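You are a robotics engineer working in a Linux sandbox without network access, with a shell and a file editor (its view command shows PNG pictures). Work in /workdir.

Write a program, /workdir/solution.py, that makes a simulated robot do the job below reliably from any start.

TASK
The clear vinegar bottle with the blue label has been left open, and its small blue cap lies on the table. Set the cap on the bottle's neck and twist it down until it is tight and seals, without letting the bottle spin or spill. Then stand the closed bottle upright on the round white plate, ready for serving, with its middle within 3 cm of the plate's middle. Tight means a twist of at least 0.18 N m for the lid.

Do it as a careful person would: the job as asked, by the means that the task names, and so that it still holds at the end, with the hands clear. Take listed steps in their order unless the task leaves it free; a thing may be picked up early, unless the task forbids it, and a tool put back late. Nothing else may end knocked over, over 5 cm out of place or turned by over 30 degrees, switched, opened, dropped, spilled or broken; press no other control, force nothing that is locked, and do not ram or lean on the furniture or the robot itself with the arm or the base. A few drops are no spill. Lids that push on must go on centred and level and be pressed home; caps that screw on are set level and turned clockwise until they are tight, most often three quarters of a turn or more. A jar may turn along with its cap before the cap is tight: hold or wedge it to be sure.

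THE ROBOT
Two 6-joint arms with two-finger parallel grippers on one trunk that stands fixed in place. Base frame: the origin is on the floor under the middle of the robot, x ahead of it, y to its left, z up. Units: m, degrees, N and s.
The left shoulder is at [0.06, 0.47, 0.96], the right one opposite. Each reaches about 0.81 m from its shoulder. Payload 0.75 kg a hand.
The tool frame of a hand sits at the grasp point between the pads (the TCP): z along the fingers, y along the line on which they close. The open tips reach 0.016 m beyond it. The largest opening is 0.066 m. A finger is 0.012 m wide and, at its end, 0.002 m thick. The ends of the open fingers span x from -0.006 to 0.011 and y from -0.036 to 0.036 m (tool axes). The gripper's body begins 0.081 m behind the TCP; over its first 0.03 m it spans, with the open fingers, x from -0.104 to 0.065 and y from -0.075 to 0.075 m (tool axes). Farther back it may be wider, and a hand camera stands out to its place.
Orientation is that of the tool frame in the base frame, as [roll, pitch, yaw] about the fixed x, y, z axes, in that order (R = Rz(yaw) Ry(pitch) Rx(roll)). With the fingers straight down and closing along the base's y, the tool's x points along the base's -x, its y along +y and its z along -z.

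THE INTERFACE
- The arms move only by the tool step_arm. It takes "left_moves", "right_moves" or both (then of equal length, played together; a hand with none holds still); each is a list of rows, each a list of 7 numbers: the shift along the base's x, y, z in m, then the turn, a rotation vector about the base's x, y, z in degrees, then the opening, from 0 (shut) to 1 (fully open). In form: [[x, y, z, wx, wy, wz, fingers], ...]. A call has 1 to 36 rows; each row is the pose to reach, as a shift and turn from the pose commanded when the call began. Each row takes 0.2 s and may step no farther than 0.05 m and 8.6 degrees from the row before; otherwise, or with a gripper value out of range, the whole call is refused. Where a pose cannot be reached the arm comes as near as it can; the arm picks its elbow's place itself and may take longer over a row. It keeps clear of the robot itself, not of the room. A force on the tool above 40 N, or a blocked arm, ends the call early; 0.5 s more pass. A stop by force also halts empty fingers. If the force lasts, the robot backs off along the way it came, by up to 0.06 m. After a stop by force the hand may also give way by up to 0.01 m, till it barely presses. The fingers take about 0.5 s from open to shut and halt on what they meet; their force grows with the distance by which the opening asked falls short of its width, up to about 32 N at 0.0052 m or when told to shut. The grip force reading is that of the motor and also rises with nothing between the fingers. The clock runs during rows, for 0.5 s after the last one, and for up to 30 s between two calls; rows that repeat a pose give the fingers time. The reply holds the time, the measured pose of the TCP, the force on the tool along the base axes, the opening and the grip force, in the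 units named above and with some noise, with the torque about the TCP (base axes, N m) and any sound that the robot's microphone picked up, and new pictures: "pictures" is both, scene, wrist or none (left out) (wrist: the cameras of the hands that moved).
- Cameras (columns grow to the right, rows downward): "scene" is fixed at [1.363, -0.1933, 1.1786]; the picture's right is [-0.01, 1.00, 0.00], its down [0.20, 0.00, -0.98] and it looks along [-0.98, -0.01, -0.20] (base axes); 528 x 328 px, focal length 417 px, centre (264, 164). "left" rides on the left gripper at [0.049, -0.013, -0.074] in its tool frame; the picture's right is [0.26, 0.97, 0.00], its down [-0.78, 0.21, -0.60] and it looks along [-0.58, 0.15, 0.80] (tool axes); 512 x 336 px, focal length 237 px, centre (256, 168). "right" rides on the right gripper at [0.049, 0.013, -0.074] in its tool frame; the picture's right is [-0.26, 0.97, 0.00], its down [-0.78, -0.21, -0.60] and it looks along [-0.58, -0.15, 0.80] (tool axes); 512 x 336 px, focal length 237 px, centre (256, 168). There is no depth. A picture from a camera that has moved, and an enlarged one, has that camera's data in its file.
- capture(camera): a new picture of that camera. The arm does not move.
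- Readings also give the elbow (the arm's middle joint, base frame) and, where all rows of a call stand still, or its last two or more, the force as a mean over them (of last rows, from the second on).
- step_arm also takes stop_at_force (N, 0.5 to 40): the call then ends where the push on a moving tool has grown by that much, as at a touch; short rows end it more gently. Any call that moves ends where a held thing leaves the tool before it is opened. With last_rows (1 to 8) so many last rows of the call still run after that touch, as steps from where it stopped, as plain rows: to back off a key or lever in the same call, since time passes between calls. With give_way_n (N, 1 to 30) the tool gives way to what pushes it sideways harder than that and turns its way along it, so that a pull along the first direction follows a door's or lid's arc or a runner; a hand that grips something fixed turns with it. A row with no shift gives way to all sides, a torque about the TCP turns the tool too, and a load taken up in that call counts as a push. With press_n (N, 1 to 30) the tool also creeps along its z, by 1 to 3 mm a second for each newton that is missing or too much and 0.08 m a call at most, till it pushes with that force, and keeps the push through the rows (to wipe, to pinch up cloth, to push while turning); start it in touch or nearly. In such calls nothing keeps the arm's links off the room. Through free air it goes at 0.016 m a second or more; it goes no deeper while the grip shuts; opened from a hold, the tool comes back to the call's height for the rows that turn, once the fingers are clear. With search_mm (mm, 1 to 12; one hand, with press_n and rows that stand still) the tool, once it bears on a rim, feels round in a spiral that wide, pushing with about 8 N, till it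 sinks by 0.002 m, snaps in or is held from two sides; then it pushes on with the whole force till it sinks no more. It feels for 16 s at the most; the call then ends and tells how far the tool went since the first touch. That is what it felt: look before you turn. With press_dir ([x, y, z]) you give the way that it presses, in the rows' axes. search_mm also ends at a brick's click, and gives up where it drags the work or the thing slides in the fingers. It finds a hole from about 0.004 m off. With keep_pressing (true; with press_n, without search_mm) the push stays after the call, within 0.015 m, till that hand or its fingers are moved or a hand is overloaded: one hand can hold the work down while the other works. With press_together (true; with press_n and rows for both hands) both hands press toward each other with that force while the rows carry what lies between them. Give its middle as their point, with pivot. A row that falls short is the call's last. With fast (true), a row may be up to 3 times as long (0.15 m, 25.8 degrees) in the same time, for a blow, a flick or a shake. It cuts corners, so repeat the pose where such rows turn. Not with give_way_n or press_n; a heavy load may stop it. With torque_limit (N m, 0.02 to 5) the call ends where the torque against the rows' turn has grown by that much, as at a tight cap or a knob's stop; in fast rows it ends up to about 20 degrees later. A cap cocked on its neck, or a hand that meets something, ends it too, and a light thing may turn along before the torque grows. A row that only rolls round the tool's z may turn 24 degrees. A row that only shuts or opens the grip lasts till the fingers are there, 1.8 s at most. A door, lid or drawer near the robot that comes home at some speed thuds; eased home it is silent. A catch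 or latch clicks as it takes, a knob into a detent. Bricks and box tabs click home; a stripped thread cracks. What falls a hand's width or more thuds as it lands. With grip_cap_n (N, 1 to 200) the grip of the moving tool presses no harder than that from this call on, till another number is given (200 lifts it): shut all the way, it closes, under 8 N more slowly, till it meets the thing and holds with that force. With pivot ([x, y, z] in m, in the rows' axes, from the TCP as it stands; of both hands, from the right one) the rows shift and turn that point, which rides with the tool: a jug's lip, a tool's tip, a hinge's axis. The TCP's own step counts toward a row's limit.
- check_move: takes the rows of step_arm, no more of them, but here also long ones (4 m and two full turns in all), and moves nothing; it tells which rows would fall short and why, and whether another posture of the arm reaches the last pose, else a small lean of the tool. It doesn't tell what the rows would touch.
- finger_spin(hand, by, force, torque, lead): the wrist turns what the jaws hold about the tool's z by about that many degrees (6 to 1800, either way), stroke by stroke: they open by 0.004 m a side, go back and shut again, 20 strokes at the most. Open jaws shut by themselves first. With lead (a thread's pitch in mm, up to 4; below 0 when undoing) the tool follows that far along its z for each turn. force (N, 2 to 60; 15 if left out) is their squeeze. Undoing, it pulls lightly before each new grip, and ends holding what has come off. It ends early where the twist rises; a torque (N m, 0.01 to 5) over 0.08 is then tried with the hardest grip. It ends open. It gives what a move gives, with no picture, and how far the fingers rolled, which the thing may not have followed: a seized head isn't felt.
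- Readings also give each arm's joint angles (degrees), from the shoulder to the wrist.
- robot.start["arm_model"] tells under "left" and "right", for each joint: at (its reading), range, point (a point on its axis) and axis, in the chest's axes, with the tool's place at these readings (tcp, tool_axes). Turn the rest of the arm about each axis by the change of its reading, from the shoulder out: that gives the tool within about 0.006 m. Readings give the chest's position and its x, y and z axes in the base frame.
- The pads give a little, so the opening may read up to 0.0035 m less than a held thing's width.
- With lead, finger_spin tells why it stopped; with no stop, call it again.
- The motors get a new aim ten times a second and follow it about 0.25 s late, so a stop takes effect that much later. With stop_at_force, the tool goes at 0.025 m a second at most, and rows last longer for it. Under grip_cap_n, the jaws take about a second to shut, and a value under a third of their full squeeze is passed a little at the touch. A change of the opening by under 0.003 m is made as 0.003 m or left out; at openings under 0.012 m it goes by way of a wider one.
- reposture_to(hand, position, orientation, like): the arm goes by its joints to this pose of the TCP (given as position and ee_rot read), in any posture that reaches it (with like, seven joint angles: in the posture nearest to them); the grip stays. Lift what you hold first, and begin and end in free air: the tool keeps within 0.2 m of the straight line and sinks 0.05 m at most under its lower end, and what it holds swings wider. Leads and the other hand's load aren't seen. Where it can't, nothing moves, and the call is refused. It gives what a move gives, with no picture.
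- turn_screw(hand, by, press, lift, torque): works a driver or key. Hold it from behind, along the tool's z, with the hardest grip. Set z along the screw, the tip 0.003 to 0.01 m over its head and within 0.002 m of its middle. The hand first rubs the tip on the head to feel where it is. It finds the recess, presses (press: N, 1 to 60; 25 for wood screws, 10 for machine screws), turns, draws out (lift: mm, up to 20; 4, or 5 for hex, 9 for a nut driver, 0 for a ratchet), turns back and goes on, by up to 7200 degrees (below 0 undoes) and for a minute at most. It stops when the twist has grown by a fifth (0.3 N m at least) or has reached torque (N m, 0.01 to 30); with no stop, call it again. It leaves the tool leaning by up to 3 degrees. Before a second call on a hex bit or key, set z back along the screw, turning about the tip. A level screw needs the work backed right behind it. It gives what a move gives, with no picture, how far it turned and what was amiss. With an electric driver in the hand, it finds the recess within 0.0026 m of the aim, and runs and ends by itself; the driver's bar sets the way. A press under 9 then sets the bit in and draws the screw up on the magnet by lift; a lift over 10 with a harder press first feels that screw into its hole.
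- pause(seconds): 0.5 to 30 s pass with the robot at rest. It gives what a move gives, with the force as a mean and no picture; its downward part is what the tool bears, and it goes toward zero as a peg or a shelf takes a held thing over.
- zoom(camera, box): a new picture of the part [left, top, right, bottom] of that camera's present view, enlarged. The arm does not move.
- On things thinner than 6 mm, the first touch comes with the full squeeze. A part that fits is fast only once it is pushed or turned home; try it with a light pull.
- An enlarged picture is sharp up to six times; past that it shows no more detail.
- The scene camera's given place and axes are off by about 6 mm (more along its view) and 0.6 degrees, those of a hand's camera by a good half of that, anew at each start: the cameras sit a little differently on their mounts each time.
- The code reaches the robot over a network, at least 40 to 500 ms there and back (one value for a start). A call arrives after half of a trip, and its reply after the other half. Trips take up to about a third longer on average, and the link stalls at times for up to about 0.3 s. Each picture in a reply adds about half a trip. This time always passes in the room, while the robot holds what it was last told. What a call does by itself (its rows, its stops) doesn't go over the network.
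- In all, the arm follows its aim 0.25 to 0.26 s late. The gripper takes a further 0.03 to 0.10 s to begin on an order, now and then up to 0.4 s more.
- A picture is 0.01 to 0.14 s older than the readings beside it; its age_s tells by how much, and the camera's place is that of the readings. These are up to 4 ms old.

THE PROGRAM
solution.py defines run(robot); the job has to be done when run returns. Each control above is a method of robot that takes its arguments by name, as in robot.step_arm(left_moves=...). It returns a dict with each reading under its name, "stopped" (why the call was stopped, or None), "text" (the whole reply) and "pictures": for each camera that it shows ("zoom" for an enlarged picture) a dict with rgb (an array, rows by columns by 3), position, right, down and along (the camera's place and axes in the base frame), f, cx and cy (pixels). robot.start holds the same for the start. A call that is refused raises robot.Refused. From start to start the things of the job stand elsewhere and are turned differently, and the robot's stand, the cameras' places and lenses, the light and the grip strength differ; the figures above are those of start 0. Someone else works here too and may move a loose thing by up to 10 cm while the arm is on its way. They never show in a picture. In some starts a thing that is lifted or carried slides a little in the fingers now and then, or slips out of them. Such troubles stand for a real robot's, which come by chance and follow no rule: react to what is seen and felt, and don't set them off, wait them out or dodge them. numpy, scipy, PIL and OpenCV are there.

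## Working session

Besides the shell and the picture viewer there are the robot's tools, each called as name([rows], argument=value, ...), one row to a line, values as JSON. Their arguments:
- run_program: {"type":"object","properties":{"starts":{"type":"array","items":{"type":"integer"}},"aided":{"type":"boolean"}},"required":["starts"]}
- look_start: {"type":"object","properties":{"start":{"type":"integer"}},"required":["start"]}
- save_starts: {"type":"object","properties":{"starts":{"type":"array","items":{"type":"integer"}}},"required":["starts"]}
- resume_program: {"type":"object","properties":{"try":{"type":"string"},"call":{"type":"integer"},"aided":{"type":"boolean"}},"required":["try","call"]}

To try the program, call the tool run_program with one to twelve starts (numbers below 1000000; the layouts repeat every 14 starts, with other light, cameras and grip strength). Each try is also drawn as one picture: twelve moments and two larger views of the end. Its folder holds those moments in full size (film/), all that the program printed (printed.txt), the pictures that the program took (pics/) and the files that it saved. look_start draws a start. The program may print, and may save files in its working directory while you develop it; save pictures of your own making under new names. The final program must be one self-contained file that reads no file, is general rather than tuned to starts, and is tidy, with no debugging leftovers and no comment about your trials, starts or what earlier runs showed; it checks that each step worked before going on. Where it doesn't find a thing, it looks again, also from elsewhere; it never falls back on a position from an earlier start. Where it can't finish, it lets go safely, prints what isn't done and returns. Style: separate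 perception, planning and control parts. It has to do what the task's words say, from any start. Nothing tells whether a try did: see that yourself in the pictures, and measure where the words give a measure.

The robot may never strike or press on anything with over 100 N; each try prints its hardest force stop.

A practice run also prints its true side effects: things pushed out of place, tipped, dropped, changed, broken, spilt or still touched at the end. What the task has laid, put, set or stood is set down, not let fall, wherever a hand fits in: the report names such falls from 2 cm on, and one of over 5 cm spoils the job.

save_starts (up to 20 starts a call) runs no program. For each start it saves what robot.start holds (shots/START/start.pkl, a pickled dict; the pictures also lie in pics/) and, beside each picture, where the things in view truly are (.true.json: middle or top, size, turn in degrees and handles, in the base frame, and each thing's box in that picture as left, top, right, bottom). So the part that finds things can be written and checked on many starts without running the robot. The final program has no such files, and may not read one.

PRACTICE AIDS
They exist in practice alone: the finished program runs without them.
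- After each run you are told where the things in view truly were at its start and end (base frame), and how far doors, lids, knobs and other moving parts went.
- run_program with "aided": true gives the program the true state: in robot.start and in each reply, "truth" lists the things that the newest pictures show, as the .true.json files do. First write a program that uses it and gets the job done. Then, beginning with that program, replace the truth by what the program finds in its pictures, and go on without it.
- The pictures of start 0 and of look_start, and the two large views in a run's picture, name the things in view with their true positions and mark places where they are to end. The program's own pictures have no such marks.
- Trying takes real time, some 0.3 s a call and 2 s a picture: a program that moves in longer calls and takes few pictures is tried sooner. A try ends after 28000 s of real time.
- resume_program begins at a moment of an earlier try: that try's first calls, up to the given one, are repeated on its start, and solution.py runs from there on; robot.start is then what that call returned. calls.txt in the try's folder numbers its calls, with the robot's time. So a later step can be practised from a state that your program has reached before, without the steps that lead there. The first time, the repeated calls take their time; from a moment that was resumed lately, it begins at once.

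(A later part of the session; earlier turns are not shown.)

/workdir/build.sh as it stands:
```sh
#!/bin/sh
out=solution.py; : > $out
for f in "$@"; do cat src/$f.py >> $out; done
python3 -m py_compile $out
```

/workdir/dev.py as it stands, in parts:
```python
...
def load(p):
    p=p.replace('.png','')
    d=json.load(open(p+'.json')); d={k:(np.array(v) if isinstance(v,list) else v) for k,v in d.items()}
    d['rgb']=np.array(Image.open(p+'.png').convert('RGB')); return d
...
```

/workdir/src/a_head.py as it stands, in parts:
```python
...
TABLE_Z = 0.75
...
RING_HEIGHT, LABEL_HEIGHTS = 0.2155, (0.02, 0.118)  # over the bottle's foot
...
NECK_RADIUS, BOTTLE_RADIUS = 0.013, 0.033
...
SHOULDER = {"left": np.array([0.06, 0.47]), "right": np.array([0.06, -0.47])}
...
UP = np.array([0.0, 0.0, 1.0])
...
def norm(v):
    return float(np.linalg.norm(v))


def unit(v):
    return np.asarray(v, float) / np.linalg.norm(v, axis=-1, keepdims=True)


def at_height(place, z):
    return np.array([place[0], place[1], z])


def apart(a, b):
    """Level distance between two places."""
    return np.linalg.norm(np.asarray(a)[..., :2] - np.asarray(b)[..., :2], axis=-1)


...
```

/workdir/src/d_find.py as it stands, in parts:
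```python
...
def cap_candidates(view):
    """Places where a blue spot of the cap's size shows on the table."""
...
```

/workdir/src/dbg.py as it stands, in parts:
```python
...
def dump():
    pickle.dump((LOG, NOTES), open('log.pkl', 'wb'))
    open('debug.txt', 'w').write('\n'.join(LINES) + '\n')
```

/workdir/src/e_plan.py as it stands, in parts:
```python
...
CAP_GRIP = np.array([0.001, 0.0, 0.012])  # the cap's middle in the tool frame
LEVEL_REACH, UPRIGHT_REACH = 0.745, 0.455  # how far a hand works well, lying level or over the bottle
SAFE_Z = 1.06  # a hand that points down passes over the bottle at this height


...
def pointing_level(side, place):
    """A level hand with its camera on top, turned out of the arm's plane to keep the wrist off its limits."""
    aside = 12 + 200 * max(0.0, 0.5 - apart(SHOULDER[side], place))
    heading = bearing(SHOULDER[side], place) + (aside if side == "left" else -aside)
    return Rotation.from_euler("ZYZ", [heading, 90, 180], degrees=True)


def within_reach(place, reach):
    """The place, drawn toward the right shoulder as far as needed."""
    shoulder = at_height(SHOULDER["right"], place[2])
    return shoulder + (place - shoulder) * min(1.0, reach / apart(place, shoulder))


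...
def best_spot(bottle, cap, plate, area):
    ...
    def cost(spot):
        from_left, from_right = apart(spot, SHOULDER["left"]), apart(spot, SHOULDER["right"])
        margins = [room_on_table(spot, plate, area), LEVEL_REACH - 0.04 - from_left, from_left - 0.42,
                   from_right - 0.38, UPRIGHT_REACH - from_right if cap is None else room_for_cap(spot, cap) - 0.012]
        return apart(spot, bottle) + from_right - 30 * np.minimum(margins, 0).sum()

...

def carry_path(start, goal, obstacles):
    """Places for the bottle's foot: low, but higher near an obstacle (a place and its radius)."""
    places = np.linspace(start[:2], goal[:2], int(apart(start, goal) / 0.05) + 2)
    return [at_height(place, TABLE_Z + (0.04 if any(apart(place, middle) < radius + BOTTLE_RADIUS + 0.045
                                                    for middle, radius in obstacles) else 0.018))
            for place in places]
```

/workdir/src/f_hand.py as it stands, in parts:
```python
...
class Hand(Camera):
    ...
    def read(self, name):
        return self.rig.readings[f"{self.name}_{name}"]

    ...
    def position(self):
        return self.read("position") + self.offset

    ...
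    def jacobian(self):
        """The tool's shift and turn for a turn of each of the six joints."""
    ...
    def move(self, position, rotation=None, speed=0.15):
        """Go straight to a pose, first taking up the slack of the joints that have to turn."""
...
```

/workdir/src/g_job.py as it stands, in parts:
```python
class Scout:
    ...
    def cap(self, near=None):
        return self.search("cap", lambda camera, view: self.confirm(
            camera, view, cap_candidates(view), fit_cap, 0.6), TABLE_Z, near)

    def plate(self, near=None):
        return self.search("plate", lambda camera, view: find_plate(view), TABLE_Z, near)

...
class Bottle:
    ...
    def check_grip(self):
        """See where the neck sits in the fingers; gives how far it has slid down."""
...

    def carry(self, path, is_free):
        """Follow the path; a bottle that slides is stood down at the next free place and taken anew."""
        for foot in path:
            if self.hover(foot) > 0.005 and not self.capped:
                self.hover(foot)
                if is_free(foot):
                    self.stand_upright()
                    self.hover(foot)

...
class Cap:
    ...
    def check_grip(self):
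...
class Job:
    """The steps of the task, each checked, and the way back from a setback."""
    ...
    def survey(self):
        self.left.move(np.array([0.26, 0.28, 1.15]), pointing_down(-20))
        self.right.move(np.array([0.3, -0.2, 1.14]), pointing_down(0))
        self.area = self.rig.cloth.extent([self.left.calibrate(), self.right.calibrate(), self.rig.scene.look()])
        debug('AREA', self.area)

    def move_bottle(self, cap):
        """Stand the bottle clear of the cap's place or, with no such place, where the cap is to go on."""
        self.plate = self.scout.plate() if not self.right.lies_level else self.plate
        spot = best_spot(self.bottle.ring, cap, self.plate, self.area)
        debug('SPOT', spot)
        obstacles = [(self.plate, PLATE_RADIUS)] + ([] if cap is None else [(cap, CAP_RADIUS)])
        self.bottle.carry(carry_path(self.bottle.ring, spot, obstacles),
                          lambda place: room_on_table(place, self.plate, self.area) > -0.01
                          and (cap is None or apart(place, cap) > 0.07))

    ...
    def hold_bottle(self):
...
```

```bash
cd /workdir; python3 play.py runs/014_start0 left; echo; python3 play.py runs/010_start6 left | tail -32; echo;  python3 play.py runs/011_start9 left | tail -32; ls runs/014_start0
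```

```text
  1  0.67- -1.23-  1.47+ -0.80+ -0.37+  0.30- |  0.11 -0.38 -4.50  0.05 -3.04  0.07 | [-12.9  85.3] [-4.6  3.5 -1.5]
 11  0.64+  0.43+ -0.02- -0.62  -0.08+  0.08+ | -0.05  2.17  5.58 -0.12  2.96  0.02 | [  6.2  59.7] [-0.3 -2.8 -2.7]
 13  0.04  -1.44   0.22  -0.75  -0.37  -0.08  |  2.14  2.03 -1.91 -0.87 -1.85  0.05 | [-18.6 124.3] [-1.4  3.6  8.5]
 14 -0.13- -0.26+ -0.81- -0.55- -0.00-  0.17+ | -0.19 -1.57  2.51  0.51  0.61  0.06 | [   5.6  100.4] [  0.8   0.2  10.0]
 15  0.05+ -0.35+  0.10+ -0.23-  0.39+ -0.04+ | -0.24 -3.16 -3.23 -0.41  0.72  0.03 | [  15.9  111.8] [-0.7  0.6  4.1]
 17 -0.39- -0.52+ -0.70- -0.52-  0.19+  0.37+ | -0.65 -3.02  1.49  0.37  0.84 -0.08 | [  26.4  108.7] [ 3.7 -0.4 11.3]
 19 -0.22- -0.34+ -0.67- -0.32-  0.37- -0.08- | -0.68 -3.21  1.42  0.59  1.34  0.11 | [ 33.6  97.3] [ 2.9 -0.5 10.1]
 21 -0.26- -0.33+ -0.83- -0.45-  0.01- -0.02- | -0.84 -2.78  1.62  0.56  1.55  0.05 | [ 42.3  85.1] [ 3.2 -0.9 10.6]
 23 -0.26- -0.44+ -0.86- -0.71+ -0.23-  0.47- | -0.50 -2.53  1.39  0.33  1.52 -0.03 | [ 50.4  71.3] [ 2.8 -1.2 12.1]
 25  0.03- -0.59  -0.57   0.57- -0.03- -0.42+ |  0.06 -3.47  0.11  0.19  1.56  0.07 | [ 50.5  71.2] [ 1.2 -0.8 11.3]
 26 -0.01  -0.62  -0.50   0.47  -0.00  -0.32  | -0.81 -2.48 -0.12  0.13  1.14 -0.08 | [ 50.5  71.1] [ 1.4 -0.4 11.2]
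 40  0.11+ -3.56- -0.82- -0.40+  0.27-  0.03- | -0.68  8.44  6.08  0.76 -1.44 -0.11 | [ 50.1  70.6] [-0.6 -2.0 52.2]
 41 -0.13- -4.73  -0.15  -0.57-  0.91   0.16+ |  2.19 12.43  4.00  0.04 -3.80 -0.01 | [ 50.0  70.7] [  0.6   2.7  63.5]
 42  0.09  -5.74  -0.58+ -0.15-  0.86+ -0.33+ |  1.78 15.74  5.15  0.33 -4.86  0.10 | [ 50.0  70.9] [-1.1  1.6 79.0]
 43  0.02- -6.60  -1.13   0.02+  0.69  -0.44- |  1.10 19.39  9.17  0.73 -5.37 -0.12 | [ 49.9  70.9] [-0.6  2.4 93.4]

 49 -0.12  -2.04   0.07  -0.74  -0.06-  0.74  |  0.86  1.81 -2.24 -0.31 -0.17  0.06 | [ 20.3  89.9] [-1.7  5.6 22.4]
 50 -0.13  -1.97  -0.10  -0.52-  0.52+  0.44+ |  1.06  2.39  0.10 -0.06 -0.90  0.05 | [ 20.3  90.0] [-0.2  6.3 24.3]
 51 -0.02  -2.30  -0.17   0.93  -0.23  -1.23  |  0.34  3.85  0.03 -0.10 -0.60 -0.04 | [ 20.3  90.0] [-1.5  6.5 25.2]
 52  0.20  -2.48  -0.95   0.15+  0.11- -0.49- | -0.31  5.31  3.72  0.40 -0.99 -0.06 | [ 20.2  90.0] [-3.6  4.9 35.3]
 53 -0.17  -2.61  -0.95- -0.44-  0.22+  0.31+ |  0.61  4.47  3.47  0.40 -1.45  0.03 | [ 20.2  89.8] [-0.6  7.1 37.6]
 54 -0.15- -2.68- -0.31+  0.66- -0.41- -0.77+ |  1.61  4.24 -1.56 -0.32 -0.82  0.05 | [ 19.4  91.4] [-1.1  7.7 30.0]
 55 -0.08  -2.40  -1.24-  0.55+  0.22+ -0.80- | -0.06  5.40  4.58  0.54 -1.49 -0.01 | [ 19.3  90.9] [-0.2  6.4 36.5]
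 56 -0.03+ -0.82  -0.02+ -0.65- -0.37-  0.45+ | -0.01 -2.28 -3.17 -0.28  0.73  0.08 | [ 19.3  91.1] [-1.7  1.4  8.7]
 57 -0.17- -2.64-  0.10  -0.63-  0.11-  0.49+ |  1.32  4.94 -0.17 -0.12 -0.97  0.05 | [ 18.9  91.2] [-1.7  8.2 28.8]
 58  0.10+ -2.48-  0.08+ -0.48   0.30+  0.38  |  0.37  3.69 -1.79 -0.26 -0.93  0.03 | [ 18.6  91.4] [-3.7  7.0 27.5]
 59 -0.20- -0.55  -0.23+  0.23  -0.13- -0.48+ |  0.94 -0.89 -2.43 -0.33  0.42  0.04 | [ 18.6  91.8] [ 1.6  2.1  7.4]
 60  0.16+ -0.41   0.02  -0.89+  0.52+  0.54- | -0.21 -1.34 -2.14 -0.31  0.18 -0.04 | [ 18.6  91.9] [-1.9  0.4  6.6]
 61 -0.30  -0.36  -0.04+ -0.76- -0.09-  0.80+ |  1.47 -2.60 -2.64 -0.40  0.65  0.05 | [ 18.6  92.3] [ 1.7  1.6  4.7]
 62 -0.09- -0.27  -1.07   0.38+  0.49+ -0.23  | -0.09 -1.50  1.17  0.25  0.18  0.07 | [ 18.7  92.3] [  2.4   0.3  12.7]
 63 -0.07-  0.02+ -1.57-  1.18+ -0.40- -1.25- | -0.22 -2.18  2.87  0.33  0.48 -0.04 | [ 19.8  89.5] [ 2.0 -1.9 10.7]
 64 -0.01  -0.05+ -1.22-  0.14+  0.08- -0.11- |  0.24 -2.69  2.29  0.28  0.54 -0.00 | [ 20.1  88.7] [ 1.0 -1.4 10.8]
 65  0.01  -1.84  -0.15  -0.87-  0.05+  0.88+ |  0.53  1.77 -0.61 -0.08 -0.68  0.07 | [ 20.1  88.7] [-2.8  4.6 22.5]
 66  0.24+ -0.03  -0.20+  0.06- -0.01+ -0.11+ |  0.24 -3.89 -3.38 -0.36  0.90  0.05 | [ 20.1  89.8] [-2.3 -1.4  1.9]
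 67 -0.05- -0.04  -1.04   0.32+  0.13- -0.50- | -0.15 -1.93  2.83  0.35  0.44 -0.02 | [ 20.2  89.7] [ 1.6 -1.0  9.2]
 68  0.26+ -0.17+ -0.14   0.10-  0.19+ -0.44+ | -0.64 -2.85 -2.39 -0.22  0.60  0.00 | [ 20.4  89.7] [-2.3 -0.7  3.4]
 69 -0.18- -2.74   0.24+  0.03- -0.01- -0.18+ |  1.17  4.97 -1.18 -0.24 -0.90  0.05 | [ 20.3  91.1] [-1.1  8.5 27.9]
 70 -0.19  -2.86-  0.39+ -0.81+  0.35+  0.60- |  0.34  4.73 -0.99 -0.24 -1.23 -0.02 | [ 19.6  91.3] [-1.5  9.4 29.7]
 71 -0.15  -2.56-  0.15+ -0.43-  0.37-  0.41+ |  1.56  4.54 -1.16 -0.23 -0.88  0.09 | [ 19.1  91.8] [-1.1  8.2 28.0]
 72  0.28+ -2.42  -0.77- -0.17+  0.85+  0.11- |  0.01  5.02  3.94  0.41 -1.51 -0.05 | [ 19.0  91.5] [-3.6  5.7 35.2]
 73  0.06+ -2.42   0.19+ -0.08- -0.20+  0.01+ |  0.41  4.11 -1.20 -0.27 -0.71 -0.03 | [ 19.0  91.7] [-3.5  6.6 24.2]
 74 -0.11- -0.80  -0.59   0.81  -0.19- -0.85- |  0.21 -1.25  0.85  0.20  0.36  0.08 | [ 19.0  91.7] [  1.1   2.0  12.3]
 75  0.14- -0.48  -0.04+  0.46-  0.52+ -0.47+ |  0.06 -2.98 -3.55 -0.39  0.63  0.03 | [ 19.0  92.6] [-0.5  1.5  6.6]
 76  0.17+ -0.21  -0.79- -0.55+  0.41   0.29- | -0.97 -2.72  2.17  0.55  0.40  0.16 | [ 19.0  92.1] [-1.3 -1.5 10.4]
 77 -0.36- -0.18+  0.08  -1.03- -0.18   0.80+ |  1.00 -3.09 -3.29 -0.42  0.91  0.06 | [ 19.3  92.2] [ 2.0  1.3  1.7]
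 78 -0.29- -2.47  -0.70- -0.79+  0.06-  0.74- |  0.61  4.71  4.27  0.29 -1.62 -0.13 | [ 19.3  91.8] [-0.0  6.7 33.6]
 79  0.13+ -2.65-  0.36+ -0.88-  0.55+  0.72+ |  0.34  4.73 -1.31 -0.32 -1.14 -0.07 | [ 18.8  92.0] [-4.3  7.5 28.1]
 80  0.05  -2.51-  0.00+  0.18- -0.00- -0.40+ |  0.53  4.84 -1.12 -0.32 -0.76 -0.08 | [ 18.4  92.6] [-2.9  7.0 26.9]

147  0.26+ -0.26+ -0.68- -0.29+  0.24-  0.23- | -0.45 -2.19  1.83  0.40  0.70  0.08 | [ 19.4  90.1] [-2.4 -1.4  9.4]
148 -0.04- -0.24+ -0.64   0.59-  0.25  -0.74+ |  0.61 -2.81 -0.30  0.02  0.17  0.09 | [ 19.8  90.0] [ 1.5  0.5  8.0]
149  0.17+ -0.35   0.01+ -0.17+  0.06+  0.09- | -0.18 -2.81 -2.43 -0.30  0.44 -0.02 | [ 19.9  90.5] [-2.1  0.1  4.0]
150 -0.22- -2.54   0.20  -0.93-  0.04-  0.77+ |  1.92  3.89 -0.15 -0.16 -0.87  0.06 | [ 19.9  90.5] [-1.3  7.7 27.1]
151  0.24  -2.71-  0.30+  0.14-  0.69+ -0.36+ |  1.29  4.06 -1.34 -0.24 -1.26  0.09 | [ 19.5  90.7] [-4.1  8.1 28.8]
152  0.06- -2.50-  0.05+  0.44   0.35+ -0.41- |  1.55  4.54 -1.03 -0.23 -0.98  0.08 | [ 18.6  91.7] [-2.3  7.8 27.2]
153  0.21+ -0.70  -0.69   0.29  -0.05+ -0.59+ | -0.93 -1.20  1.73  0.32  0.48 -0.02 | [ 18.6  91.6] [-2.2  0.1 12.9]
154 -0.02- -0.41  -0.58   0.63-  0.29  -0.52- | -0.02 -2.30  0.66  0.16  0.22  0.05 | [ 18.6  91.5] [ 1.2  1.2  9.4]
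155  0.10+ -2.33  -0.03+ -0.18+  0.09   0.04- |  0.02  3.37 -1.41 -0.11 -0.89  0.09 | [ 18.6  92.5] [-3.3  6.0 25.9]
156 -0.02- -2.42  -0.72-  0.24-  0.25- -0.43+ |  0.77  4.39  1.78  0.15 -0.96  0.04 | [ 18.5  92.0] [-1.3  6.6 32.7]
157  0.01+ -2.63   0.09+ -0.41+ -0.15+ -0.04- | -0.34  3.56 -1.22 -0.23 -0.86 -0.07 | [ 18.4  92.3] [-3.5  7.2 27.7]
158 -0.09- -0.65  -0.71- -0.21-  0.48- -0.05+ |  0.01 -1.18  1.96  0.34  0.36  0.08 | [ 18.4  91.7] [  1.2   1.6  14.4]
159 -0.00+ -0.41  -0.45- -1.22+  0.29+  0.81- | -1.06 -2.06  1.18  0.18  0.28 -0.08 | [ 18.4  91.4] [-0.9 -0.0 10.1]
160 -0.25- -0.34+  0.16+ -0.47-  0.05+  0.53+ |  0.12 -2.48 -1.72 -0.27  0.59 -0.05 | [ 18.6  91.8] [ 1.6  2.1  3.0]
161 -0.07- -0.36+ -0.74- -0.17   0.00  -0.10+ | -0.89 -2.43  1.82  0.23  0.46 -0.09 | [ 19.4  90.9] [  0.6   0.0  10.2]
162  0.07+ -0.33  -0.64- -0.73+  0.00   0.80- | -0.98 -2.04  2.15  0.30  0.65 -0.08 | [ 19.5  90.7] [-1.4 -1.0  9.6]
163 -0.15- -0.36  -0.57  -0.07-  0.37-  0.14+ | -0.74 -1.91  1.23  0.18  0.39 -0.06 | [ 19.5  90.6] [ 2.0  1.3  9.8]
164  0.11+ -2.14  -0.24+  0.39- -0.13+ -0.46+ | -0.40  3.29 -1.16 -0.17 -0.80 -0.03 | [ 19.5  91.6] [-2.9  5.1 24.5]
165 -0.10- -2.07  -0.67- -0.42+  0.46-  0.36- |  0.47  4.01  3.57  0.34 -0.87 -0.03 | [ 19.4  90.9] [-0.4  5.7 29.8]
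166  0.26+ -2.23  -0.05+  0.37-  0.19+ -0.57+ |  0.94  2.76 -1.80 -0.25 -0.49  0.07 | [ 19.4  91.5] [-4.1  5.4 24.9]
167 -0.17- -0.46  -0.63- -0.14+  0.18  -0.00- | -0.81 -1.61  2.19  0.31  0.25 -0.05 | [ 19.4  90.7] [  1.7   1.2  10.9]
168  0.02  -0.45+  0.02+ -0.25   0.24   0.25  | -0.07 -2.62 -1.19 -0.03  0.68  0.07 | [ 19.6  91.1] [-0.5  1.2  5.6]
169  0.04+ -0.39  -0.78- -0.69+  0.18   0.56- | -0.92 -0.80  2.20  0.30  0.29 -0.08 | [ 19.6  90.8] [-0.8 -0.7 11.9]
170  0.09+ -2.23  -0.19+  0.19-  0.08  -0.56+ | -0.25  3.64 -0.95 -0.18 -0.86 -0.05 | [ 19.6  91.2] [-2.7  5.7 25.9]
171  0.02  -2.41  -0.26  -0.40+ -0.02   0.03- | -0.17  4.14  0.35 -0.06 -0.69 -0.08 | [ 19.5  91.2] [-2.9  6.0 28.7]
172 -0.00  -2.37  -0.60- -1.39+  0.19   1.17- | -0.19  4.64  3.32  0.34 -0.88 -0.06 | [ 19.4  90.5] [-3.3  5.4 32.7]
173 -0.06- -2.60-  0.13+  0.31-  0.16  -0.60+ |  1.23  4.57 -0.69 -0.35 -0.92 -0.10 | [ 18.4  92.0] [-1.7  8.4 27.2]
174 -0.09+ -2.63-  0.11  -1.54+  0.06   1.15- | -0.29  4.17  1.02  0.07 -0.94 -0.05 | [ 18.2  92.1] [-3.3  7.2 29.2]
175 -0.02- -2.44  -0.61-  0.29-  0.31- -0.38+ |  1.24  4.66  1.97  0.20 -1.32  0.11 | [ 18.2  91.7] [-1.4  7.2 32.0]
176  0.14+ -0.27+ -0.91- -0.20+  0.08+  0.05- | -1.86 -1.90  2.10  0.47  0.41 -0.01 | [ 19.1  90.9] [-1.2 -1.4 10.9]
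177 -0.24- -0.33+ -0.82- -0.20-  0.01  -0.05+ |  0.45 -2.91  1.38  0.22  0.19  0.08 | [ 19.9  90.3] [  2.4   0.6  10.6]
178 -0.12  -1.97   0.10  -0.60+  0.28-  0.37- |  1.06  2.44  0.41 -0.03 -0.53  0.06 | [ 19.9  90.3] [-0.9  6.2 22.2]
calls.txt
debug.txt
film
film.png
log.pkl
pics
printed.txt
solution.py
```

```bash
cd /workdir; python3 - <<'E'
import pickle,glob,numpy as np
for run in sorted(glob.glob('runs/0*')):
    try: L,N=pickle.load(open(run+'/log.pkl','rb'))
    except Exception as e: continue
    out=[]
    for i,(k,a,r) in enumerate(L):
        if k=='step_arm' and 'left_moves' in a and r.get('left_finger_gap',1)<0.03:
            out.append((i+1,r['left_position'],r['left_contact_force'],r['left_joint angles'][1],r['left_joint angles'][3],np.round(a['left_moves'][-1][:3],3)))
    if out and '014' not in run:
        print(run)
        for o in out[:14]: print('  ',*o)
E
cat runs/014_start0/calls.txt | sed -n 36,46p | cut -c1-200
```

```text
36 41.9 s zoom
37 42.0 s capture
38 42.2 s zoom
39 42.3 s capture
40 43.9 s step_arm
41 45.3 s step_arm
42 46.8 s step_arm
43 48.1 s step_arm
44 48.2 s capture
45 49.9 s step_arm
46 51.2 s step_armTraceback (most recent call last):
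  File "<stdin>", line 6, in <module>
ValueError: too many values to unpack (expected 3)
```

```bash
cd /workdir; python3 - <<'E'
import pickle,glob,numpy as np
for run in sorted(glob.glob('runs/0*')):
    try: L,N=pickle.load(open(run+'/log.pkl','rb'))
    except Exception as e: continue
    out=[]
    for i,x in enumerate(L):
        k,a,r=x[:3]
        if not isinstance(r,dict) or not isinstance(a,dict): continue
        if k=='step_arm' and 'left_moves' in a and r.get('left_finger_gap',1)<0.03:
            out.append((i+1,r['left_position'],r['left_contact_force'],r['left_joint angles'][1],r['left_joint angles'][3],np.round(a['left_moves'][-1][:3],3)))
    if out and '014' not in run:
        print(run)
        for o in out[:14]: print('  ',*o)
E
```

```text
runs/005_start2
   25 [0.4348, 0.0165, 0.9448] [0.0, -1.1, 5.6] 31.8 109.5 [0. 0. 0.]
   27 [0.4329, 0.0168, 0.9452] [7.1, -9.2, -16.6] 30.6 109.5 [-0.003 -0.002  0.037]
   30 [0.3351, -0.0569, 0.9717] [-3.5, 9.5, -4.7] 29.8 107.2 [-0.098 -0.076  0.013]
   31 [0.3354, -0.0594, 0.9658] [-5.6, 14.6, 0.9] 31.5 106.5 [-0.    -0.003 -0.012]
   32 [0.3351, -0.0598, 0.9596] [-5.6, 16.6, 1.0] 31.8 106.3 [-0.    -0.    -0.012]
   34 [0.3369, -0.0595, 0.9594] [0.3, -2.1, 5.9] 32.2 106.3 [ 0.003  0.005 -0.01 ]
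   36 [0.3358, -0.0594, 0.9593] [1.0, 3.8, 11.2] 32.4 106.4 [-0.005 -0.002 -0.011]
   38 [0.3374, -0.062, 0.9591] [-1.1, 10.1, 13.8] 32.8 105.5 [ 0.001 -0.003 -0.011]
   40 [0.3365, -0.0617, 0.9589] [5.9, -7.9, 22.1] 33.3 105.7 [-0.004  0.005 -0.019]
runs/006_start1
   25 [0.3833, 0.0067, 0.9645] [-4.3, 9.8, 2.7] 28.9 115.3 [0. 0. 0.]
   27 [0.3823, 0.0054, 0.9691] [5.2, -10.9, -18.8] 26.5 115.5 [-0.     0.003  0.035]
   29 [0.3845, 0.0081, 0.9886] [1.1, -5.1, -14.4] 24.6 115.5 [0.002 0.003 0.023]
   31 [0.3819, 0.0043, 0.9931] [-4.4, 7.7, -3.1] 24.5 115.2 [-0.003 -0.007 -0.012]
   33 [0.386, 0.0095, 0.9922] [0.4, -2.5, -1.4] 24.5 115.5 [ 0.004  0.008 -0.01 ]
   39 [0.3514, 0.0325, 0.9919] [8.9, -13.6, -15.9] 19.6 124.2 [-0.037  0.025  0.018]
   41 [0.3529, -0.0226, 0.9941] [-5.8, 15.1, -1.2] 25.9 112.2 [ 0.004 -0.06  -0.015]
   43 [0.3551, 0.0371, 0.9872] [5.6, -14.2, -15.7] 20.1 124.7 [0.002 0.065 0.01 ]
   45 [0.3826, 0.0068, 0.9931] [-8.4, 12.8, -0.5] 24.2 115.4 [ 0.03  -0.035 -0.011]
   47 [0.3831, 0.0078, 0.9808] [1.3, -2.2, 2.9] 25.9 115.8 [-0.001  0.003 -0.017]
   49 [0.3827, 0.0056, 0.9721] [-4.4, 13.1, 2.4] 27.3 115.3 [-0.001 -0.006 -0.003]
   51 [0.3839, 0.0074, 0.9682] [0.4, -2.6, 2.4] 28.1 115.6 [ 0.002  0.006 -0.009]
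   53 [0.3831, 0.006, 0.9654] [-6.3, 12.0, 1.2] 28.6 115.3 [-0.001 -0.005  0.002]
   55 [0.3846, 0.0072, 0.9654] [2.2, -4.8, 4.0] 28.6 115.5 [ 0.001  0.005 -0.008]
runs/006_start12
   29 [0.3938, 0.0098, 0.9524] [0.3, -1.5, 4.6] 29.4 114.6 [0. 0. 0.]
   31 [0.3942, 0.0103, 0.9577] [4.0, -9.3, -18.5] 27.1 114.7 [-0.   -0.    0.04]
   33 [0.3935, 0.0097, 0.9765] [3.0, -7.6, -15.7] 25.6 114.7 [-0.001 -0.001  0.023]
   35 [0.3951, 0.0103, 0.9775] [-2.0, 1.8, -2.8] 25.6 114.7 [ 0.001  0.001 -0.018]
   37 [0.3923, 0.009, 0.9785] [-1.6, 4.1, -0.8] 25.6 114.6 [-0.004 -0.002 -0.002]
   43 [0.3645, 0.0386, 0.9808] [8.7, -13.0, -15.4] 20.4 123.7 [-0.029  0.032  0.016]
   45 [0.3641, -0.0205, 0.9788] [-6.2, 15.3, -1.0] 27.3 111.3 [ 0.001 -0.063 -0.018]
   47 [0.3657, 0.0405, 0.9748] [6.9, -14.8, -15.5] 20.9 124.0 [0.002 0.066 0.012]
   49 [0.3927, 0.0098, 0.9792] [-8.7, 12.5, -1.2] 25.2 114.9 [ 0.03  -0.035 -0.012]
   51 [0.3954, 0.0103, 0.9666] [-6.2, 10.5, 0.8] 27.5 114.6 [ 0.001  0.    -0.012]
   53 [0.3904, 0.0094, 0.9573] [1.8, -2.7, -1.9] 28.6 115.1 [-0.007  0.    -0.014]
   55 [0.3946, 0.01, 0.9552] [-7.7, 12.2, 1.1] 28.8 114.7 [ 0.008 -0.001  0.002]
   57 [0.3945, 0.0103, 0.9552] [-4.5, 12.5, 3.5] 29.2 114.5 [-0.003 -0.001 -0.001]
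   59 [0.3948, 0.0097, 0.9551] [0.1, -0.7, 3.9] 29.4 114.5 [ 0.     0.004 -0.01 ]
runs/006_start2
   26 [0.4346, 0.0154, 0.9457] [-3.4, 4.9, 1.4] 31.7 109.0 [0. 0. 0.]
   28 [0.4344, 0.0164, 0.9538] [7.9, -11.2, -16.0] 29.5 109.2 [-0.001  0.003  0.038]
   30 [0.4361, 0.0175, 0.9661] [2.6, -5.2, -15.6] 28.7 109.2 [0.003 0.001 0.019]
   32 [0.4333, 0.0119, 0.97] [-0.7, 1.5, -18.0] 28.6 108.7 [-0.004 -0.007  0.005]
   34 [0.4374, 0.0182, 0.9717] [9.6, -15.5, -15.5] 28.2 109.1 [ 0.004  0.011 -0.005]
   40 [0.4019, 0.0409, 0.9743] [9.3, -14.1, -17.4] 23.1 118.7 [-0.037  0.022 -0.004]
   42 [0.4037, -0.0132, 0.9725] [-6.2, 15.5, -0.2] 29.3 106.7 [ 0.004 -0.06  -0.017]
   44 [0.4077, 0.0448, 0.9669] [8.7, -16.4, -16.5] 23.7 118.5 [0.003 0.064 0.012]
   46 [0.4335, 0.0161, 0.9743] [-9.9, 13.4, -0.2] 27.8 109.3 [ 0.029 -0.033 -0.01 ]
   48 [0.4341, 0.0151, 0.9625] [-7.2, 10.8, 1.7] 29.7 109.2 [ 0.001 -0.001 -0.012]
   50 [0.4358, 0.0161, 0.9548] [-7.0, 11.3, 1.8] 30.8 109.1 [ 0.001  0.    -0.009]
   52 [0.4338, 0.0137, 0.9501] [-4.3, 7.2, 1.2] 31.4 109.0 [-0.004 -0.003 -0.006]
   54 [0.4354, 0.0173, 0.946] [1.4, -2.8, 2.9] 31.7 109.3 [ 0.003  0.008 -0.01 ]
   56 [0.4349, 0.0149, 0.9459] [-7.5, 13.4, 5.1] 32.2 108.9 [-0.003 -0.009  0.004]
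runs/007_start3
   21 [0.3248, -0.0357, 0.9543] [2.9, -7.5, -0.9] 29.7 113.8 [0. 0. 0.]
runs/007_start6
   23 [0.2889, 0.0048, 0.9507] [5.3, -9.6, -5.1] 23.8 126.0 [0. 0. 0.]
```

```bash
cd /workdir; cat > src/x7.py <<'E'


def run(robot):
    job = Job(robot)
    try:
        job.survey()
        job.hold_bottle()
        b, h = job.bottle, job.left
        d = unit(np.array([0.38, -0.12]) - SHOULDER['left'])
        for reach in (0.56, 0.6, 0.62, 0.64, 0.66, 0.68, 0.70):
            foot = at_height(SHOULDER['left'] + reach * d, TABLE_Z + 0.03)
            rotation = pointing_level('left', foot)
            b.lifted = True
            try:
                h.move(foot + RING_HEIGHT * UP - rotation.apply(b.in_hand), rotation, speed=0.07)
                h.move(foot + RING_HEIGHT * UP - rotation.apply(b.in_hand), rotation, speed=0.07)
                out = []
                for k in range(3):
                    h.move(h.position + 0.012 * UP, rotation, speed=0.07)
                    tau = h.jacobian().T @ np.append(h.read('contact_force'), h.read('torque'))
                    out.append((round(h.position[2], 3), h.read('joint angles')[1], round(tau[1], 1), round(norm(h.read('contact_force')))))
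                print(reach, round(float(apart(h.read('position'), SHOULDER['left'])), 3), [tuple(map(float, o)) for o in out])
            except Setback as s:
                print(reach, s)
    finally:
        dump()
E
./build.sh a_head dbg b_view c_fit d_find e_plan f_hand g_job x7
```

```text
(no output)
```

run_program(starts=[2,1,12], aided=true)

```text
start 2: the program ran to its end; ended at 110 s after 65 calls; force stops 0; side effects: vinegar is still touched; picture: runs/015_start2/film.png
truly, at the start (base frame, m): vinegar bottle middle [0.425, -0.003, 0.866], turned -37.0 degrees; side plate middle [0.366, 0.193, 0.76], turned 160.0 degrees; lid middle [0.39, -0.2, 0.759], turned -90.0 degrees
truly, at the end (base frame, m): vinegar bottle middle [0.395, -0.146, 0.901], turned -46.0 degrees; side plate middle [0.366, 0.193, 0.76], turned 160.0 degrees; lid middle [0.39, -0.2, 0.759], turned -90.0 degrees; water cup middle [0.618, -0.003, 0.774], turned -122.0 degrees; palm syrup cup middle [0.662, -0.146, 0.77], turned -110.0 degrees; sugar bowl middle [0.753, -0.304, 0.778], turned -97.0 degrees
0.56 0.55 [(0.991, 21.0, 9.8, 18.0), (1.002, 19.3, 10.0, 19.0), (1.015, 17.8, 9.5, 18.0)]
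0.6 0.592 [(0.983, 26.9, 10.7, 19.0), (0.994, 25.9, 10.1, 17.0), (1.007, 24.5, 9.0, 15.0)]
0.62 0.613 [(0.983, 29.9, 10.8, 18.0), (0.996, 28.5, 10.0, 17.0), (1.007, 27.4, 10.1, 17.0)]
0.64 0.632 [(0.982, 32.7, 10.4, 17.0), (0.993, 31.7, 11.0, 18.0), (1.006, 30.4, 10.3, 17.0)]
0.66 0.652 [(0.981, 35.7, 11.5, 18.0), (0.992, 34.8, 10.4, 16.0), (1.004, 33.8, 10.7, 17.0)]
0.68 0.674 [(0.981, 38.8, 10.2, 16.0), (0.984, 38.7, 13.9, 22.0), (0.989, 38.6, 14.5, 24.0)]
0.7 0.693 [(0.981, 42.0, 10.8, 17.0), (0.985, 41.9, 13.1, 20.0), (0.986, 41.8, 16.3, 26.0)]

start 1: the program ran to its end; ended at 89 s after 65 calls; force stops 0; side effects: vinegar is still touched; picture: runs/015_start1/film.png
truly, at the start (base frame, m): vinegar bottle middle [0.375, 0.007, 0.866], turned 137.0 degrees; side plate middle [0.401, 0.299, 0.76], turned -30.0 degrees; lid middle [0.44, -0.15, 0.759], turned -90.0 degrees
truly, at the end (base frame, m): vinegar bottle middle [0.392, -0.15, 0.901], turned 131.0 degrees; side plate middle [0.401, 0.299, 0.76], turned -30.0 degrees; lid middle [0.44, -0.15, 0.759], turned -90.0 degrees; palm syrup cup middle [0.712, -0.096, 0.77], turned -110.0 degrees; water cup middle [0.668, 0.047, 0.774], turned -122.0 degrees
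0.56 0.563 [(0.989, 22.8, 9.8, 18.0), (1.0, 21.0, 9.7, 18.0), (1.012, 19.4, 10.0, 19.0)]
0.6 0.603 [(0.983, 28.3, 10.5, 19.0), (0.995, 27.1, 10.5, 18.0), (1.006, 26.1, 10.2, 18.0)]
0.62 0.623 [(0.98, 31.2, 10.6, 18.0), (0.992, 30.2, 9.6, 15.0), (1.004, 29.0, 10.6, 18.0)]
0.64 0.642 [(0.98, 34.0, 11.5, 19.0), (0.993, 32.9, 10.8, 18.0), (1.005, 31.7, 10.8, 18.0)]
0.66 0.664 [(0.978, 37.4, 11.4, 18.0), (0.989, 36.5, 11.0, 17.0), (1.002, 35.5, 10.4, 16.0)]
0.68 0.685 [(0.975, 40.6, 11.6, 18.0), (0.981, 40.6, 12.8, 19.0), (0.985, 40.5, 15.6, 25.0)]
0.7 0.705 [(0.975, 44.0, 12.2, 18.0), (0.981, 44.0, 12.6, 19.0), (0.983, 43.9, 16.4, 27.0)]

start 12: the program ran to its end; ended at 87 s after 70 calls; force stops 0; side effects: vinegar is still touched; picture: runs/015_start12/film.png
truly, at the start (base frame, m): vinegar bottle middle [0.392, 0.006, 0.866], turned -66.0 degrees; side plate middle [0.304, 0.182, 0.76], turned -171.0 degrees; lid middle [0.39, -0.15, 0.759], turned -90.0 degrees; cap middle [0.637, 0.471, 1.034], turned -90.0 degrees
truly, at the end (base frame, m): vinegar bottle middle [0.388, -0.155, 0.868], turned -71.0 degrees; side plate middle [0.304, 0.182, 0.76], turned -171.0 degrees; palm syrup cup middle [0.662, -0.096, 0.77], turned -110.0 degrees; water cup middle [0.618, 0.047, 0.774], turned -122.0 degrees; sugar bowl middle [0.753, -0.254, 0.778], turned -97.0 degrees
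0.56 0.569 [(0.982, 24.5, 9.9, 18.0), (0.995, 22.9, 9.9, 18.0), (1.006, 21.5, 9.6, 18.0)]
0.6 0.609 [(0.985, 29.1, 9.9, 17.0), (0.996, 28.1, 10.4, 18.0), (1.008, 26.6, 10.4, 18.0)]
0.62 0.629 [(0.985, 31.7, 10.4, 17.0), (0.994, 30.9, 10.0, 17.0), (1.007, 29.7, 11.2, 19.0)]
0.64 0.649 [(0.983, 34.9, 10.6, 17.0), (0.994, 33.8, 10.1, 16.0), (1.005, 32.8, 11.3, 18.0)]
0.66 0.668 [(0.997, 35.9, 4.5, 9.0), (0.997, 35.9, 7.4, 11.0), (1.001, 35.8, 8.7, 13.0)]
0.68 0.686 [(0.999, 38.8, 1.9, 3.0), (0.999, 38.7, 4.9, 8.0), (1.003, 38.7, 5.6, 10.0)]
0.7 0.706 [(0.978, 44.5, 3.9, 6.0), (0.978, 44.4, 7.5, 11.0), (0.983, 44.4, 8.0, 11.0)]
```

```bash
cd /workdir; python3 - <<'E'
import pickle,glob,numpy as np,json
L,N=pickle.load(open('runs/015_start12/log.pkl','rb'))
for i,(k,a,r) in enumerate(L):
    if i>30: print(i+1,k,r.get('clock'),r.get('left_position'),r.get('left_finger_gap'),r.get('left_grip_force'),r.get('left_contact_force'),[ (t['centre'],t['tilt']) for t in r.get('truth',[]) if t['name'].startswith('vin')],r.get('stopped'), [l for l in r['text'].split('\n') if 'sound' in l or 'hear' in l])
for s in range(14):
    T={}
    for f in glob.glob(f'runs/01[23]_start{s}/log.pkl'):
        _,N=pickle.load(open(f,'rb'))
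        T={t['name']:np.array(t['centre']) for n in N for t in n[5]}
    b,c,p=T['vinegar bottle'],T['lid'],T['side plate']
    d=lambda x,y:round(float(np.hypot(x[0]-0.06,x[1]-y)),3)
    print(s,'bottle',b[:2],'L',d(b,.47),'R',d(b,-.47),'cap',c[:2],'R',d(c,-.47),'b-c',round(float(np.hypot(*(b-c)[:2])),3),'plate',p[:2],'L',d(p,.47),'R',d(p,-.47))
E
```

```text
32 step_arm 36.0 [0.3945, 0.0071, 0.9526] 0.0238 32.5 [-5.6, 8.3, 6.4] [([0.392, 0.006, 0.867], 0)] None []
33 capture None None None None None [([0.392, 0.006, 0.867], 0)] None []
34 capture None None None None None [([0.392, 0.006, 0.867], 0)] None []
35 zoom None None None None None [([0.392, 0.006, 0.867], 0)] None []
36 step_arm 39.0 [0.3327, -0.0245, 0.9724] 0.0225 32.7 [5.0, -6.1, -6.6] [([0.331, -0.024, 0.867], 1)] None []
37 step_arm 40.2 [0.3248, -0.029, 0.9733] 0.0225 33.1 [4.4, -10.1, -8.5] [([0.321, -0.03, 0.867], 1)] None []
38 step_arm 41.6 [0.3261, -0.0307, 0.9837] 0.0225 32.6 [-0.1, 1.3, -18.3] [([0.324, -0.033, 0.878], 2)] None []
39 step_arm 42.9 [0.326, -0.0315, 0.9965] 0.0225 32.7 [0.9, -0.1, -18.2] [([0.325, -0.034, 0.891], 2)] None []
40 step_arm 44.3 [0.3265, -0.0326, 1.0076] 0.0225 32.9 [0.4, 1.1, -17.7] [([0.325, -0.035, 0.902], 2)] None []
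41 step_arm 46.3 [0.3474, -0.059, 0.9841] 0.0224 33.4 [-6.3, 14.3, -0.8] [([0.345, -0.062, 0.872], 2)] None []
42 step_arm 47.5 [0.3467, -0.0628, 0.9805] 0.0224 33.0 [-5.2, 14.9, -1.7] [([0.344, -0.065, 0.869], 2)] None []
43 step_arm 48.8 [0.3492, -0.0646, 0.986] 0.0216 33.2 [0.6, -3.0, -16.4] [([0.344, -0.064, 0.869], 1)] None []
44 step_arm 50.2 [0.3493, -0.066, 0.9977] 0.0218 33.1 [-0.3, -0.3, -17.8] [([0.345, -0.066, 0.88], 2)] None []
45 step_arm 51.6 [0.3491, -0.0657, 1.0093] 0.0218 32.9 [-1.1, 0.9, -17.8] [([0.345, -0.067, 0.892], 2)] None []
46 step_arm 53.3 [0.356, -0.0789, 0.9867] 0.0218 32.8 [-7.2, 14.9, 0.8] [([0.352, -0.081, 0.869], 2)] None []
47 step_arm 54.5 [0.3578, -0.0793, 0.9848] 0.0218 33.1 [-6.2, 15.3, 1.2] [([0.353, -0.081, 0.867], 2)] None []
48 step_arm 55.9 [0.3585, -0.0817, 0.9862] 0.0218 33.0 [-0.2, -1.0, -17.3] [([0.353, -0.08, 0.869], 0)] None []
49 step_arm 57.2 [0.3599, -0.0822, 0.9958] 0.0218 32.9 [-1.3, -0.5, -16.7] [([0.355, -0.082, 0.879], 1)] None []
50 step_arm 58.6 [0.3593, -0.0832, 1.0087] 0.0218 33.0 [-0.2, 0.4, -18.6] [([0.355, -0.084, 0.891], 2)] None []
51 step_arm 60.4 [0.3653, -0.0939, 0.9886] 0.0218 32.9 [-7.4, 16.0, 1.2] [([0.361, -0.095, 0.871], 2)] None []
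52 step_arm 61.5 [0.3666, -0.0977, 0.9844] 0.0218 33.1 [-8.3, 14.6, 2.4] [([0.362, -0.097, 0.867], 1)] None []
53 step_arm 62.9 [0.3688, -0.099, 0.9841] 0.0218 33.1 [0.9, -1.1, -17.0] [([0.363, -0.097, 0.867], 0)] None []
54 step_arm 64.4 [0.3673, -0.1004, 0.9952] 0.0218 33.2 [-1.8, -0.6, -16.2] [([0.361, -0.099, 0.878], 1)] None []
55 step_arm 65.7 [0.3674, -0.1015, 1.0061] 0.0218 32.8 [1.0, -0.1, -18.1] [([0.362, -0.1, 0.889], 1)] None []
56 step_arm 67.3 [0.375, -0.1139, 0.9991] 0.0218 32.7 [-7.3, 15.3, 3.5] [([0.369, -0.112, 0.882], 0)] None []
57 step_arm 68.7 [0.379, -0.114, 0.9986] 0.0217 32.7 [-8.5, 14.3, 7.8] [([0.37, -0.111, 0.881], 1)] None []
58 step_arm 70.0 [0.3795, -0.1151, 0.9981] 0.0217 32.9 [-2.2, 3.6, -7.7] [([0.37, -0.111, 0.881], 2)] None []
59 step_arm 71.4 [0.3798, -0.1148, 0.9985] 0.0217 33.1 [-1.6, 0.2, -11.2] [([0.371, -0.11, 0.882], 2)] None []
60 step_arm 72.8 [0.3798, -0.1161, 1.0025] 0.0217 32.5 [-1.9, 0.9, -13.1] [([0.372, -0.112, 0.885], 1)] None []
61 step_arm 74.3 [0.3833, -0.1318, 1.0019] 0.0217 32.8 [-7.5, 15.9, 5.8] [([0.374, -0.123, 0.885], 4)] None []
62 step_arm 75.9 [0.3897, -0.1313, 1.0011] 0.0217 33.1 [-5.2, 12.6, 11.4] [([0.376, -0.122, 0.884], 5)] None []
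63 step_arm 77.3 [0.3877, -0.1324, 1.0002] 0.0216 33.0 [-1.0, 0.5, -3.2] [([0.375, -0.122, 0.884], 5)] None []
64 step_arm 78.6 [0.3866, -0.1332, 1.0007] 0.0216 33.0 [-0.9, 4.0, -7.0] [([0.374, -0.122, 0.884], 5)] None []
65 step_arm 80.0 [0.3863, -0.1333, 1.0044] 0.0216 32.5 [-2.4, 4.9, -8.0] [([0.374, -0.124, 0.888], 5)] None []
66 step_arm 81.8 [0.3973, -0.1486, 1.0011] 0.0216 32.6 [-6.2, 13.9, 9.1] [([0.38, -0.131, 0.885], 9)] None []
67 step_arm 83.3 [0.3957, -0.1501, 0.9801] 0.0216 33.6 [1.3, -0.9, 8.3] [([0.371, -0.124, 0.869], 15)] None []
68 step_arm 84.7 [0.3956, -0.1501, 0.9799] 0.0216 33.2 [-0.3, 1.2, -6.1] [([0.371, -0.124, 0.869], 15)] None []
69 step_arm 86.1 [0.3948, -0.1512, 0.9798] 0.0216 33.4 [0.5, 1.4, -11.2] [([0.371, -0.125, 0.869], 15)] None []
70 step_arm 87.5 [0.3928, -0.1531, 0.9845] 0.0216 33.4 [-0.9, 1.7, -10.9] [([0.388, -0.155, 0.868], 3)] None []
0 bottle [ 0.502 -0.099] L 0.721 R 0.577 cap [ 0.39 -0.2 ] R 0.426 b-c 0.151 plate [0.438 0.25 ] L 0.437 R 0.813
1 bottle [0.375 0.007] L 0.56 R 0.572 cap [ 0.44 -0.15] R 0.497 b-c 0.17 plate [0.401 0.299] L 0.381 R 0.841
2 bottle [ 0.425 -0.003] L 0.597 R 0.593 cap [ 0.39 -0.2 ] R 0.426 b-c 0.2 plate [0.366 0.193] L 0.413 R 0.73
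3 bottle [ 0.317 -0.046] L 0.576 R 0.496 cap [ 0.39 -0.2 ] R 0.426 b-c 0.17 plate [0.318 0.205] L 0.37 R 0.723
4 bottle [ 0.44  -0.073] L 0.663 R 0.55 cap [ 0.39 -0.15] R 0.46 b-c 0.092 plate [0.336 0.193] L 0.391 R 0.718
5 bottle [ 0.518 -0.2  ] L 0.812 R 0.532 cap [ 0.44 -0.2 ] R 0.466 b-c 0.078 plate [0.416 0.072] L 0.534 R 0.648
6 bottle [0.293 0.005] L 0.52 R 0.529 cap [ 0.39 -0.15] R 0.46 b-c 0.183 plate [0.384 0.265] L 0.383 R 0.803
7 bottle [ 0.48 -0.12] L 0.724 R 0.547 cap [ 0.34 -0.15] R 0.425 b-c 0.143 plate [0.347 0.247] L 0.363 R 0.772
8 bottle [ 0.48  -0.032] L 0.655 R 0.607 cap [ 0.39 -0.15] R 0.46 b-c 0.148 plate [0.422 0.155] L 0.48 R 0.722
9 bottle [0.479 0.032] L 0.606 R 0.654 cap [ 0.39 -0.15] R 0.46 b-c 0.203 plate [0.35  0.226] L 0.379 R 0.754
10 bottle [ 0.309 -0.043] L 0.57 R 0.494 cap [ 0.39 -0.15] R 0.46 b-c 0.134 plate [0.334 0.332] L 0.307 R 0.848
11 bottle [0.506 0.01 ] L 0.641 R 0.655 cap [ 0.39 -0.1 ] R 0.496 b-c 0.16 plate [0.401 0.219] L 0.423 R 0.769
12 bottle [0.392 0.006] L 0.571 R 0.58 cap [ 0.39 -0.15] R 0.46 b-c 0.156 plate [0.304 0.182] L 0.377 R 0.696
13 bottle [0.404 0.036] L 0.554 R 0.612 cap [ 0.39 -0.1 ] R 0.496 b-c 0.137 plate [0.309 0.237] L 0.341 R 0.75
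```

View /workdir/runs/015_start12/film.png

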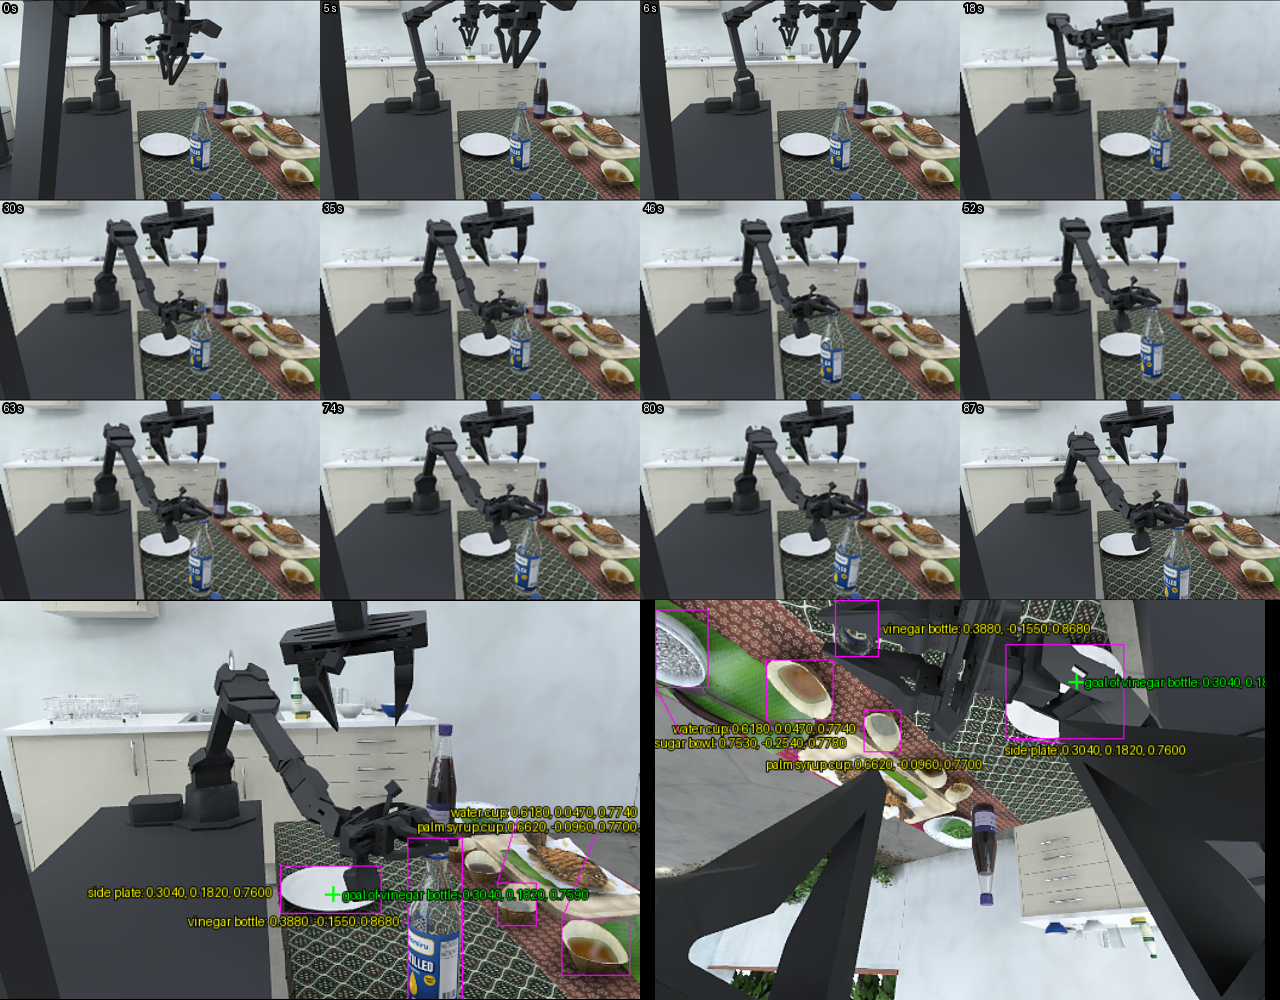

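```bash
cd /workdir; python3 - <<'E'
import re
p='src/e_plan.py'; s=open(p).read()
s=s.replace('''LEVEL_REACH, UPRIGHT_REACH = 0.745, 0.455  # how far a hand works well, lying level or over the bottle
''','''LEVEL_REACH, UPRIGHT_REACH = 0.745, 0.455  # how far a hand works well, lying level or over the bottle
LIFT_REACH = 0.64  # farther out, the shoulder is too weak to lift the bottle
''')
s=s.replace("LEVEL_REACH - 0.04 - from_left","LIFT_REACH - from_left")
s=s.replace('''def within_reach(place, reach):
    """The place, drawn toward the right shoulder as far as needed."""
    shoulder = at_height(SHOULDER["right"], place[2])''','''def within_reach(place, reach, side="right"):
    """The place, drawn toward the shoulder as far as needed."""
    shoulder = at_height(SHOULDER[side], place[2])''')
s=s.replace('''def carry_path(start, goal, obstacles):
    """Places for the bottle's foot: low, but higher near an obstacle (a place and its radius)."""
    places = np.linspace(start[:2], goal[:2], int(apart(start, goal) / 0.05) + 2)
    return [at_height(place, TABLE_Z + (0.04 if any(apart(place, middle) < radius + BOTTLE_RADIUS + 0.045
                                                    for middle, radius in obstacles) else 0.018))
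            for place in places]
''','''def carry_path(start, goal, obstacles):
    """Places for the bottle's foot: low, but higher near an obstacle (a place and its radius)."""
    places = np.linspace(start[:2], goal[:2], int(apart(start, goal) / 0.05) + 2)
    return [at_height(place, TABLE_Z + (0.04 if any(apart(place, middle) < radius + BOTTLE_RADIUS + 0.045
                                                    for middle, radius in obstacles) else 0.018))
            for place in places]
''')
open(p,'w').write(s)
p='src/g_job.py'; s=open(p).read()
s=s.replace("cap_candidates(view), fit_cap, 0.6)","cap_candidates(view), fit_cap, 0.42)")
s=s.replace('''    def carry(self, path, is_free):
''','''    def draw_near(self):
        """Slide the standing bottle toward the shoulder until the arm can lift it."""
        hand = self.hand
        for _ in range(6):
            reach = apart(hand.read("position"), SHOULDER[hand.name])
            if reach < LIFT_REACH + 0.008:
                return
            foot = within_reach(at_height(self.ring, TABLE_Z), apart(self.ring, SHOULDER[hand.name]) - 0.025, hand.name)
            hand.move(foot + (RING_HEIGHT + 0.003) * UP - hand.rotation.apply(self.in_hand), speed=0.04)
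            self.check_grip()

    def carry(self, path, is_free):
''')
s=s.replace('''        self.plate = self.scout.plate() if not self.right.lies_level else self.plate
''','''        self.plate = self.scout.plate() if not self.right.lies_level else self.plate
        self.bottle.draw_near()
''')
open(p,'w').write(s)
E
./dev.sh
```

```text
(no output)
```

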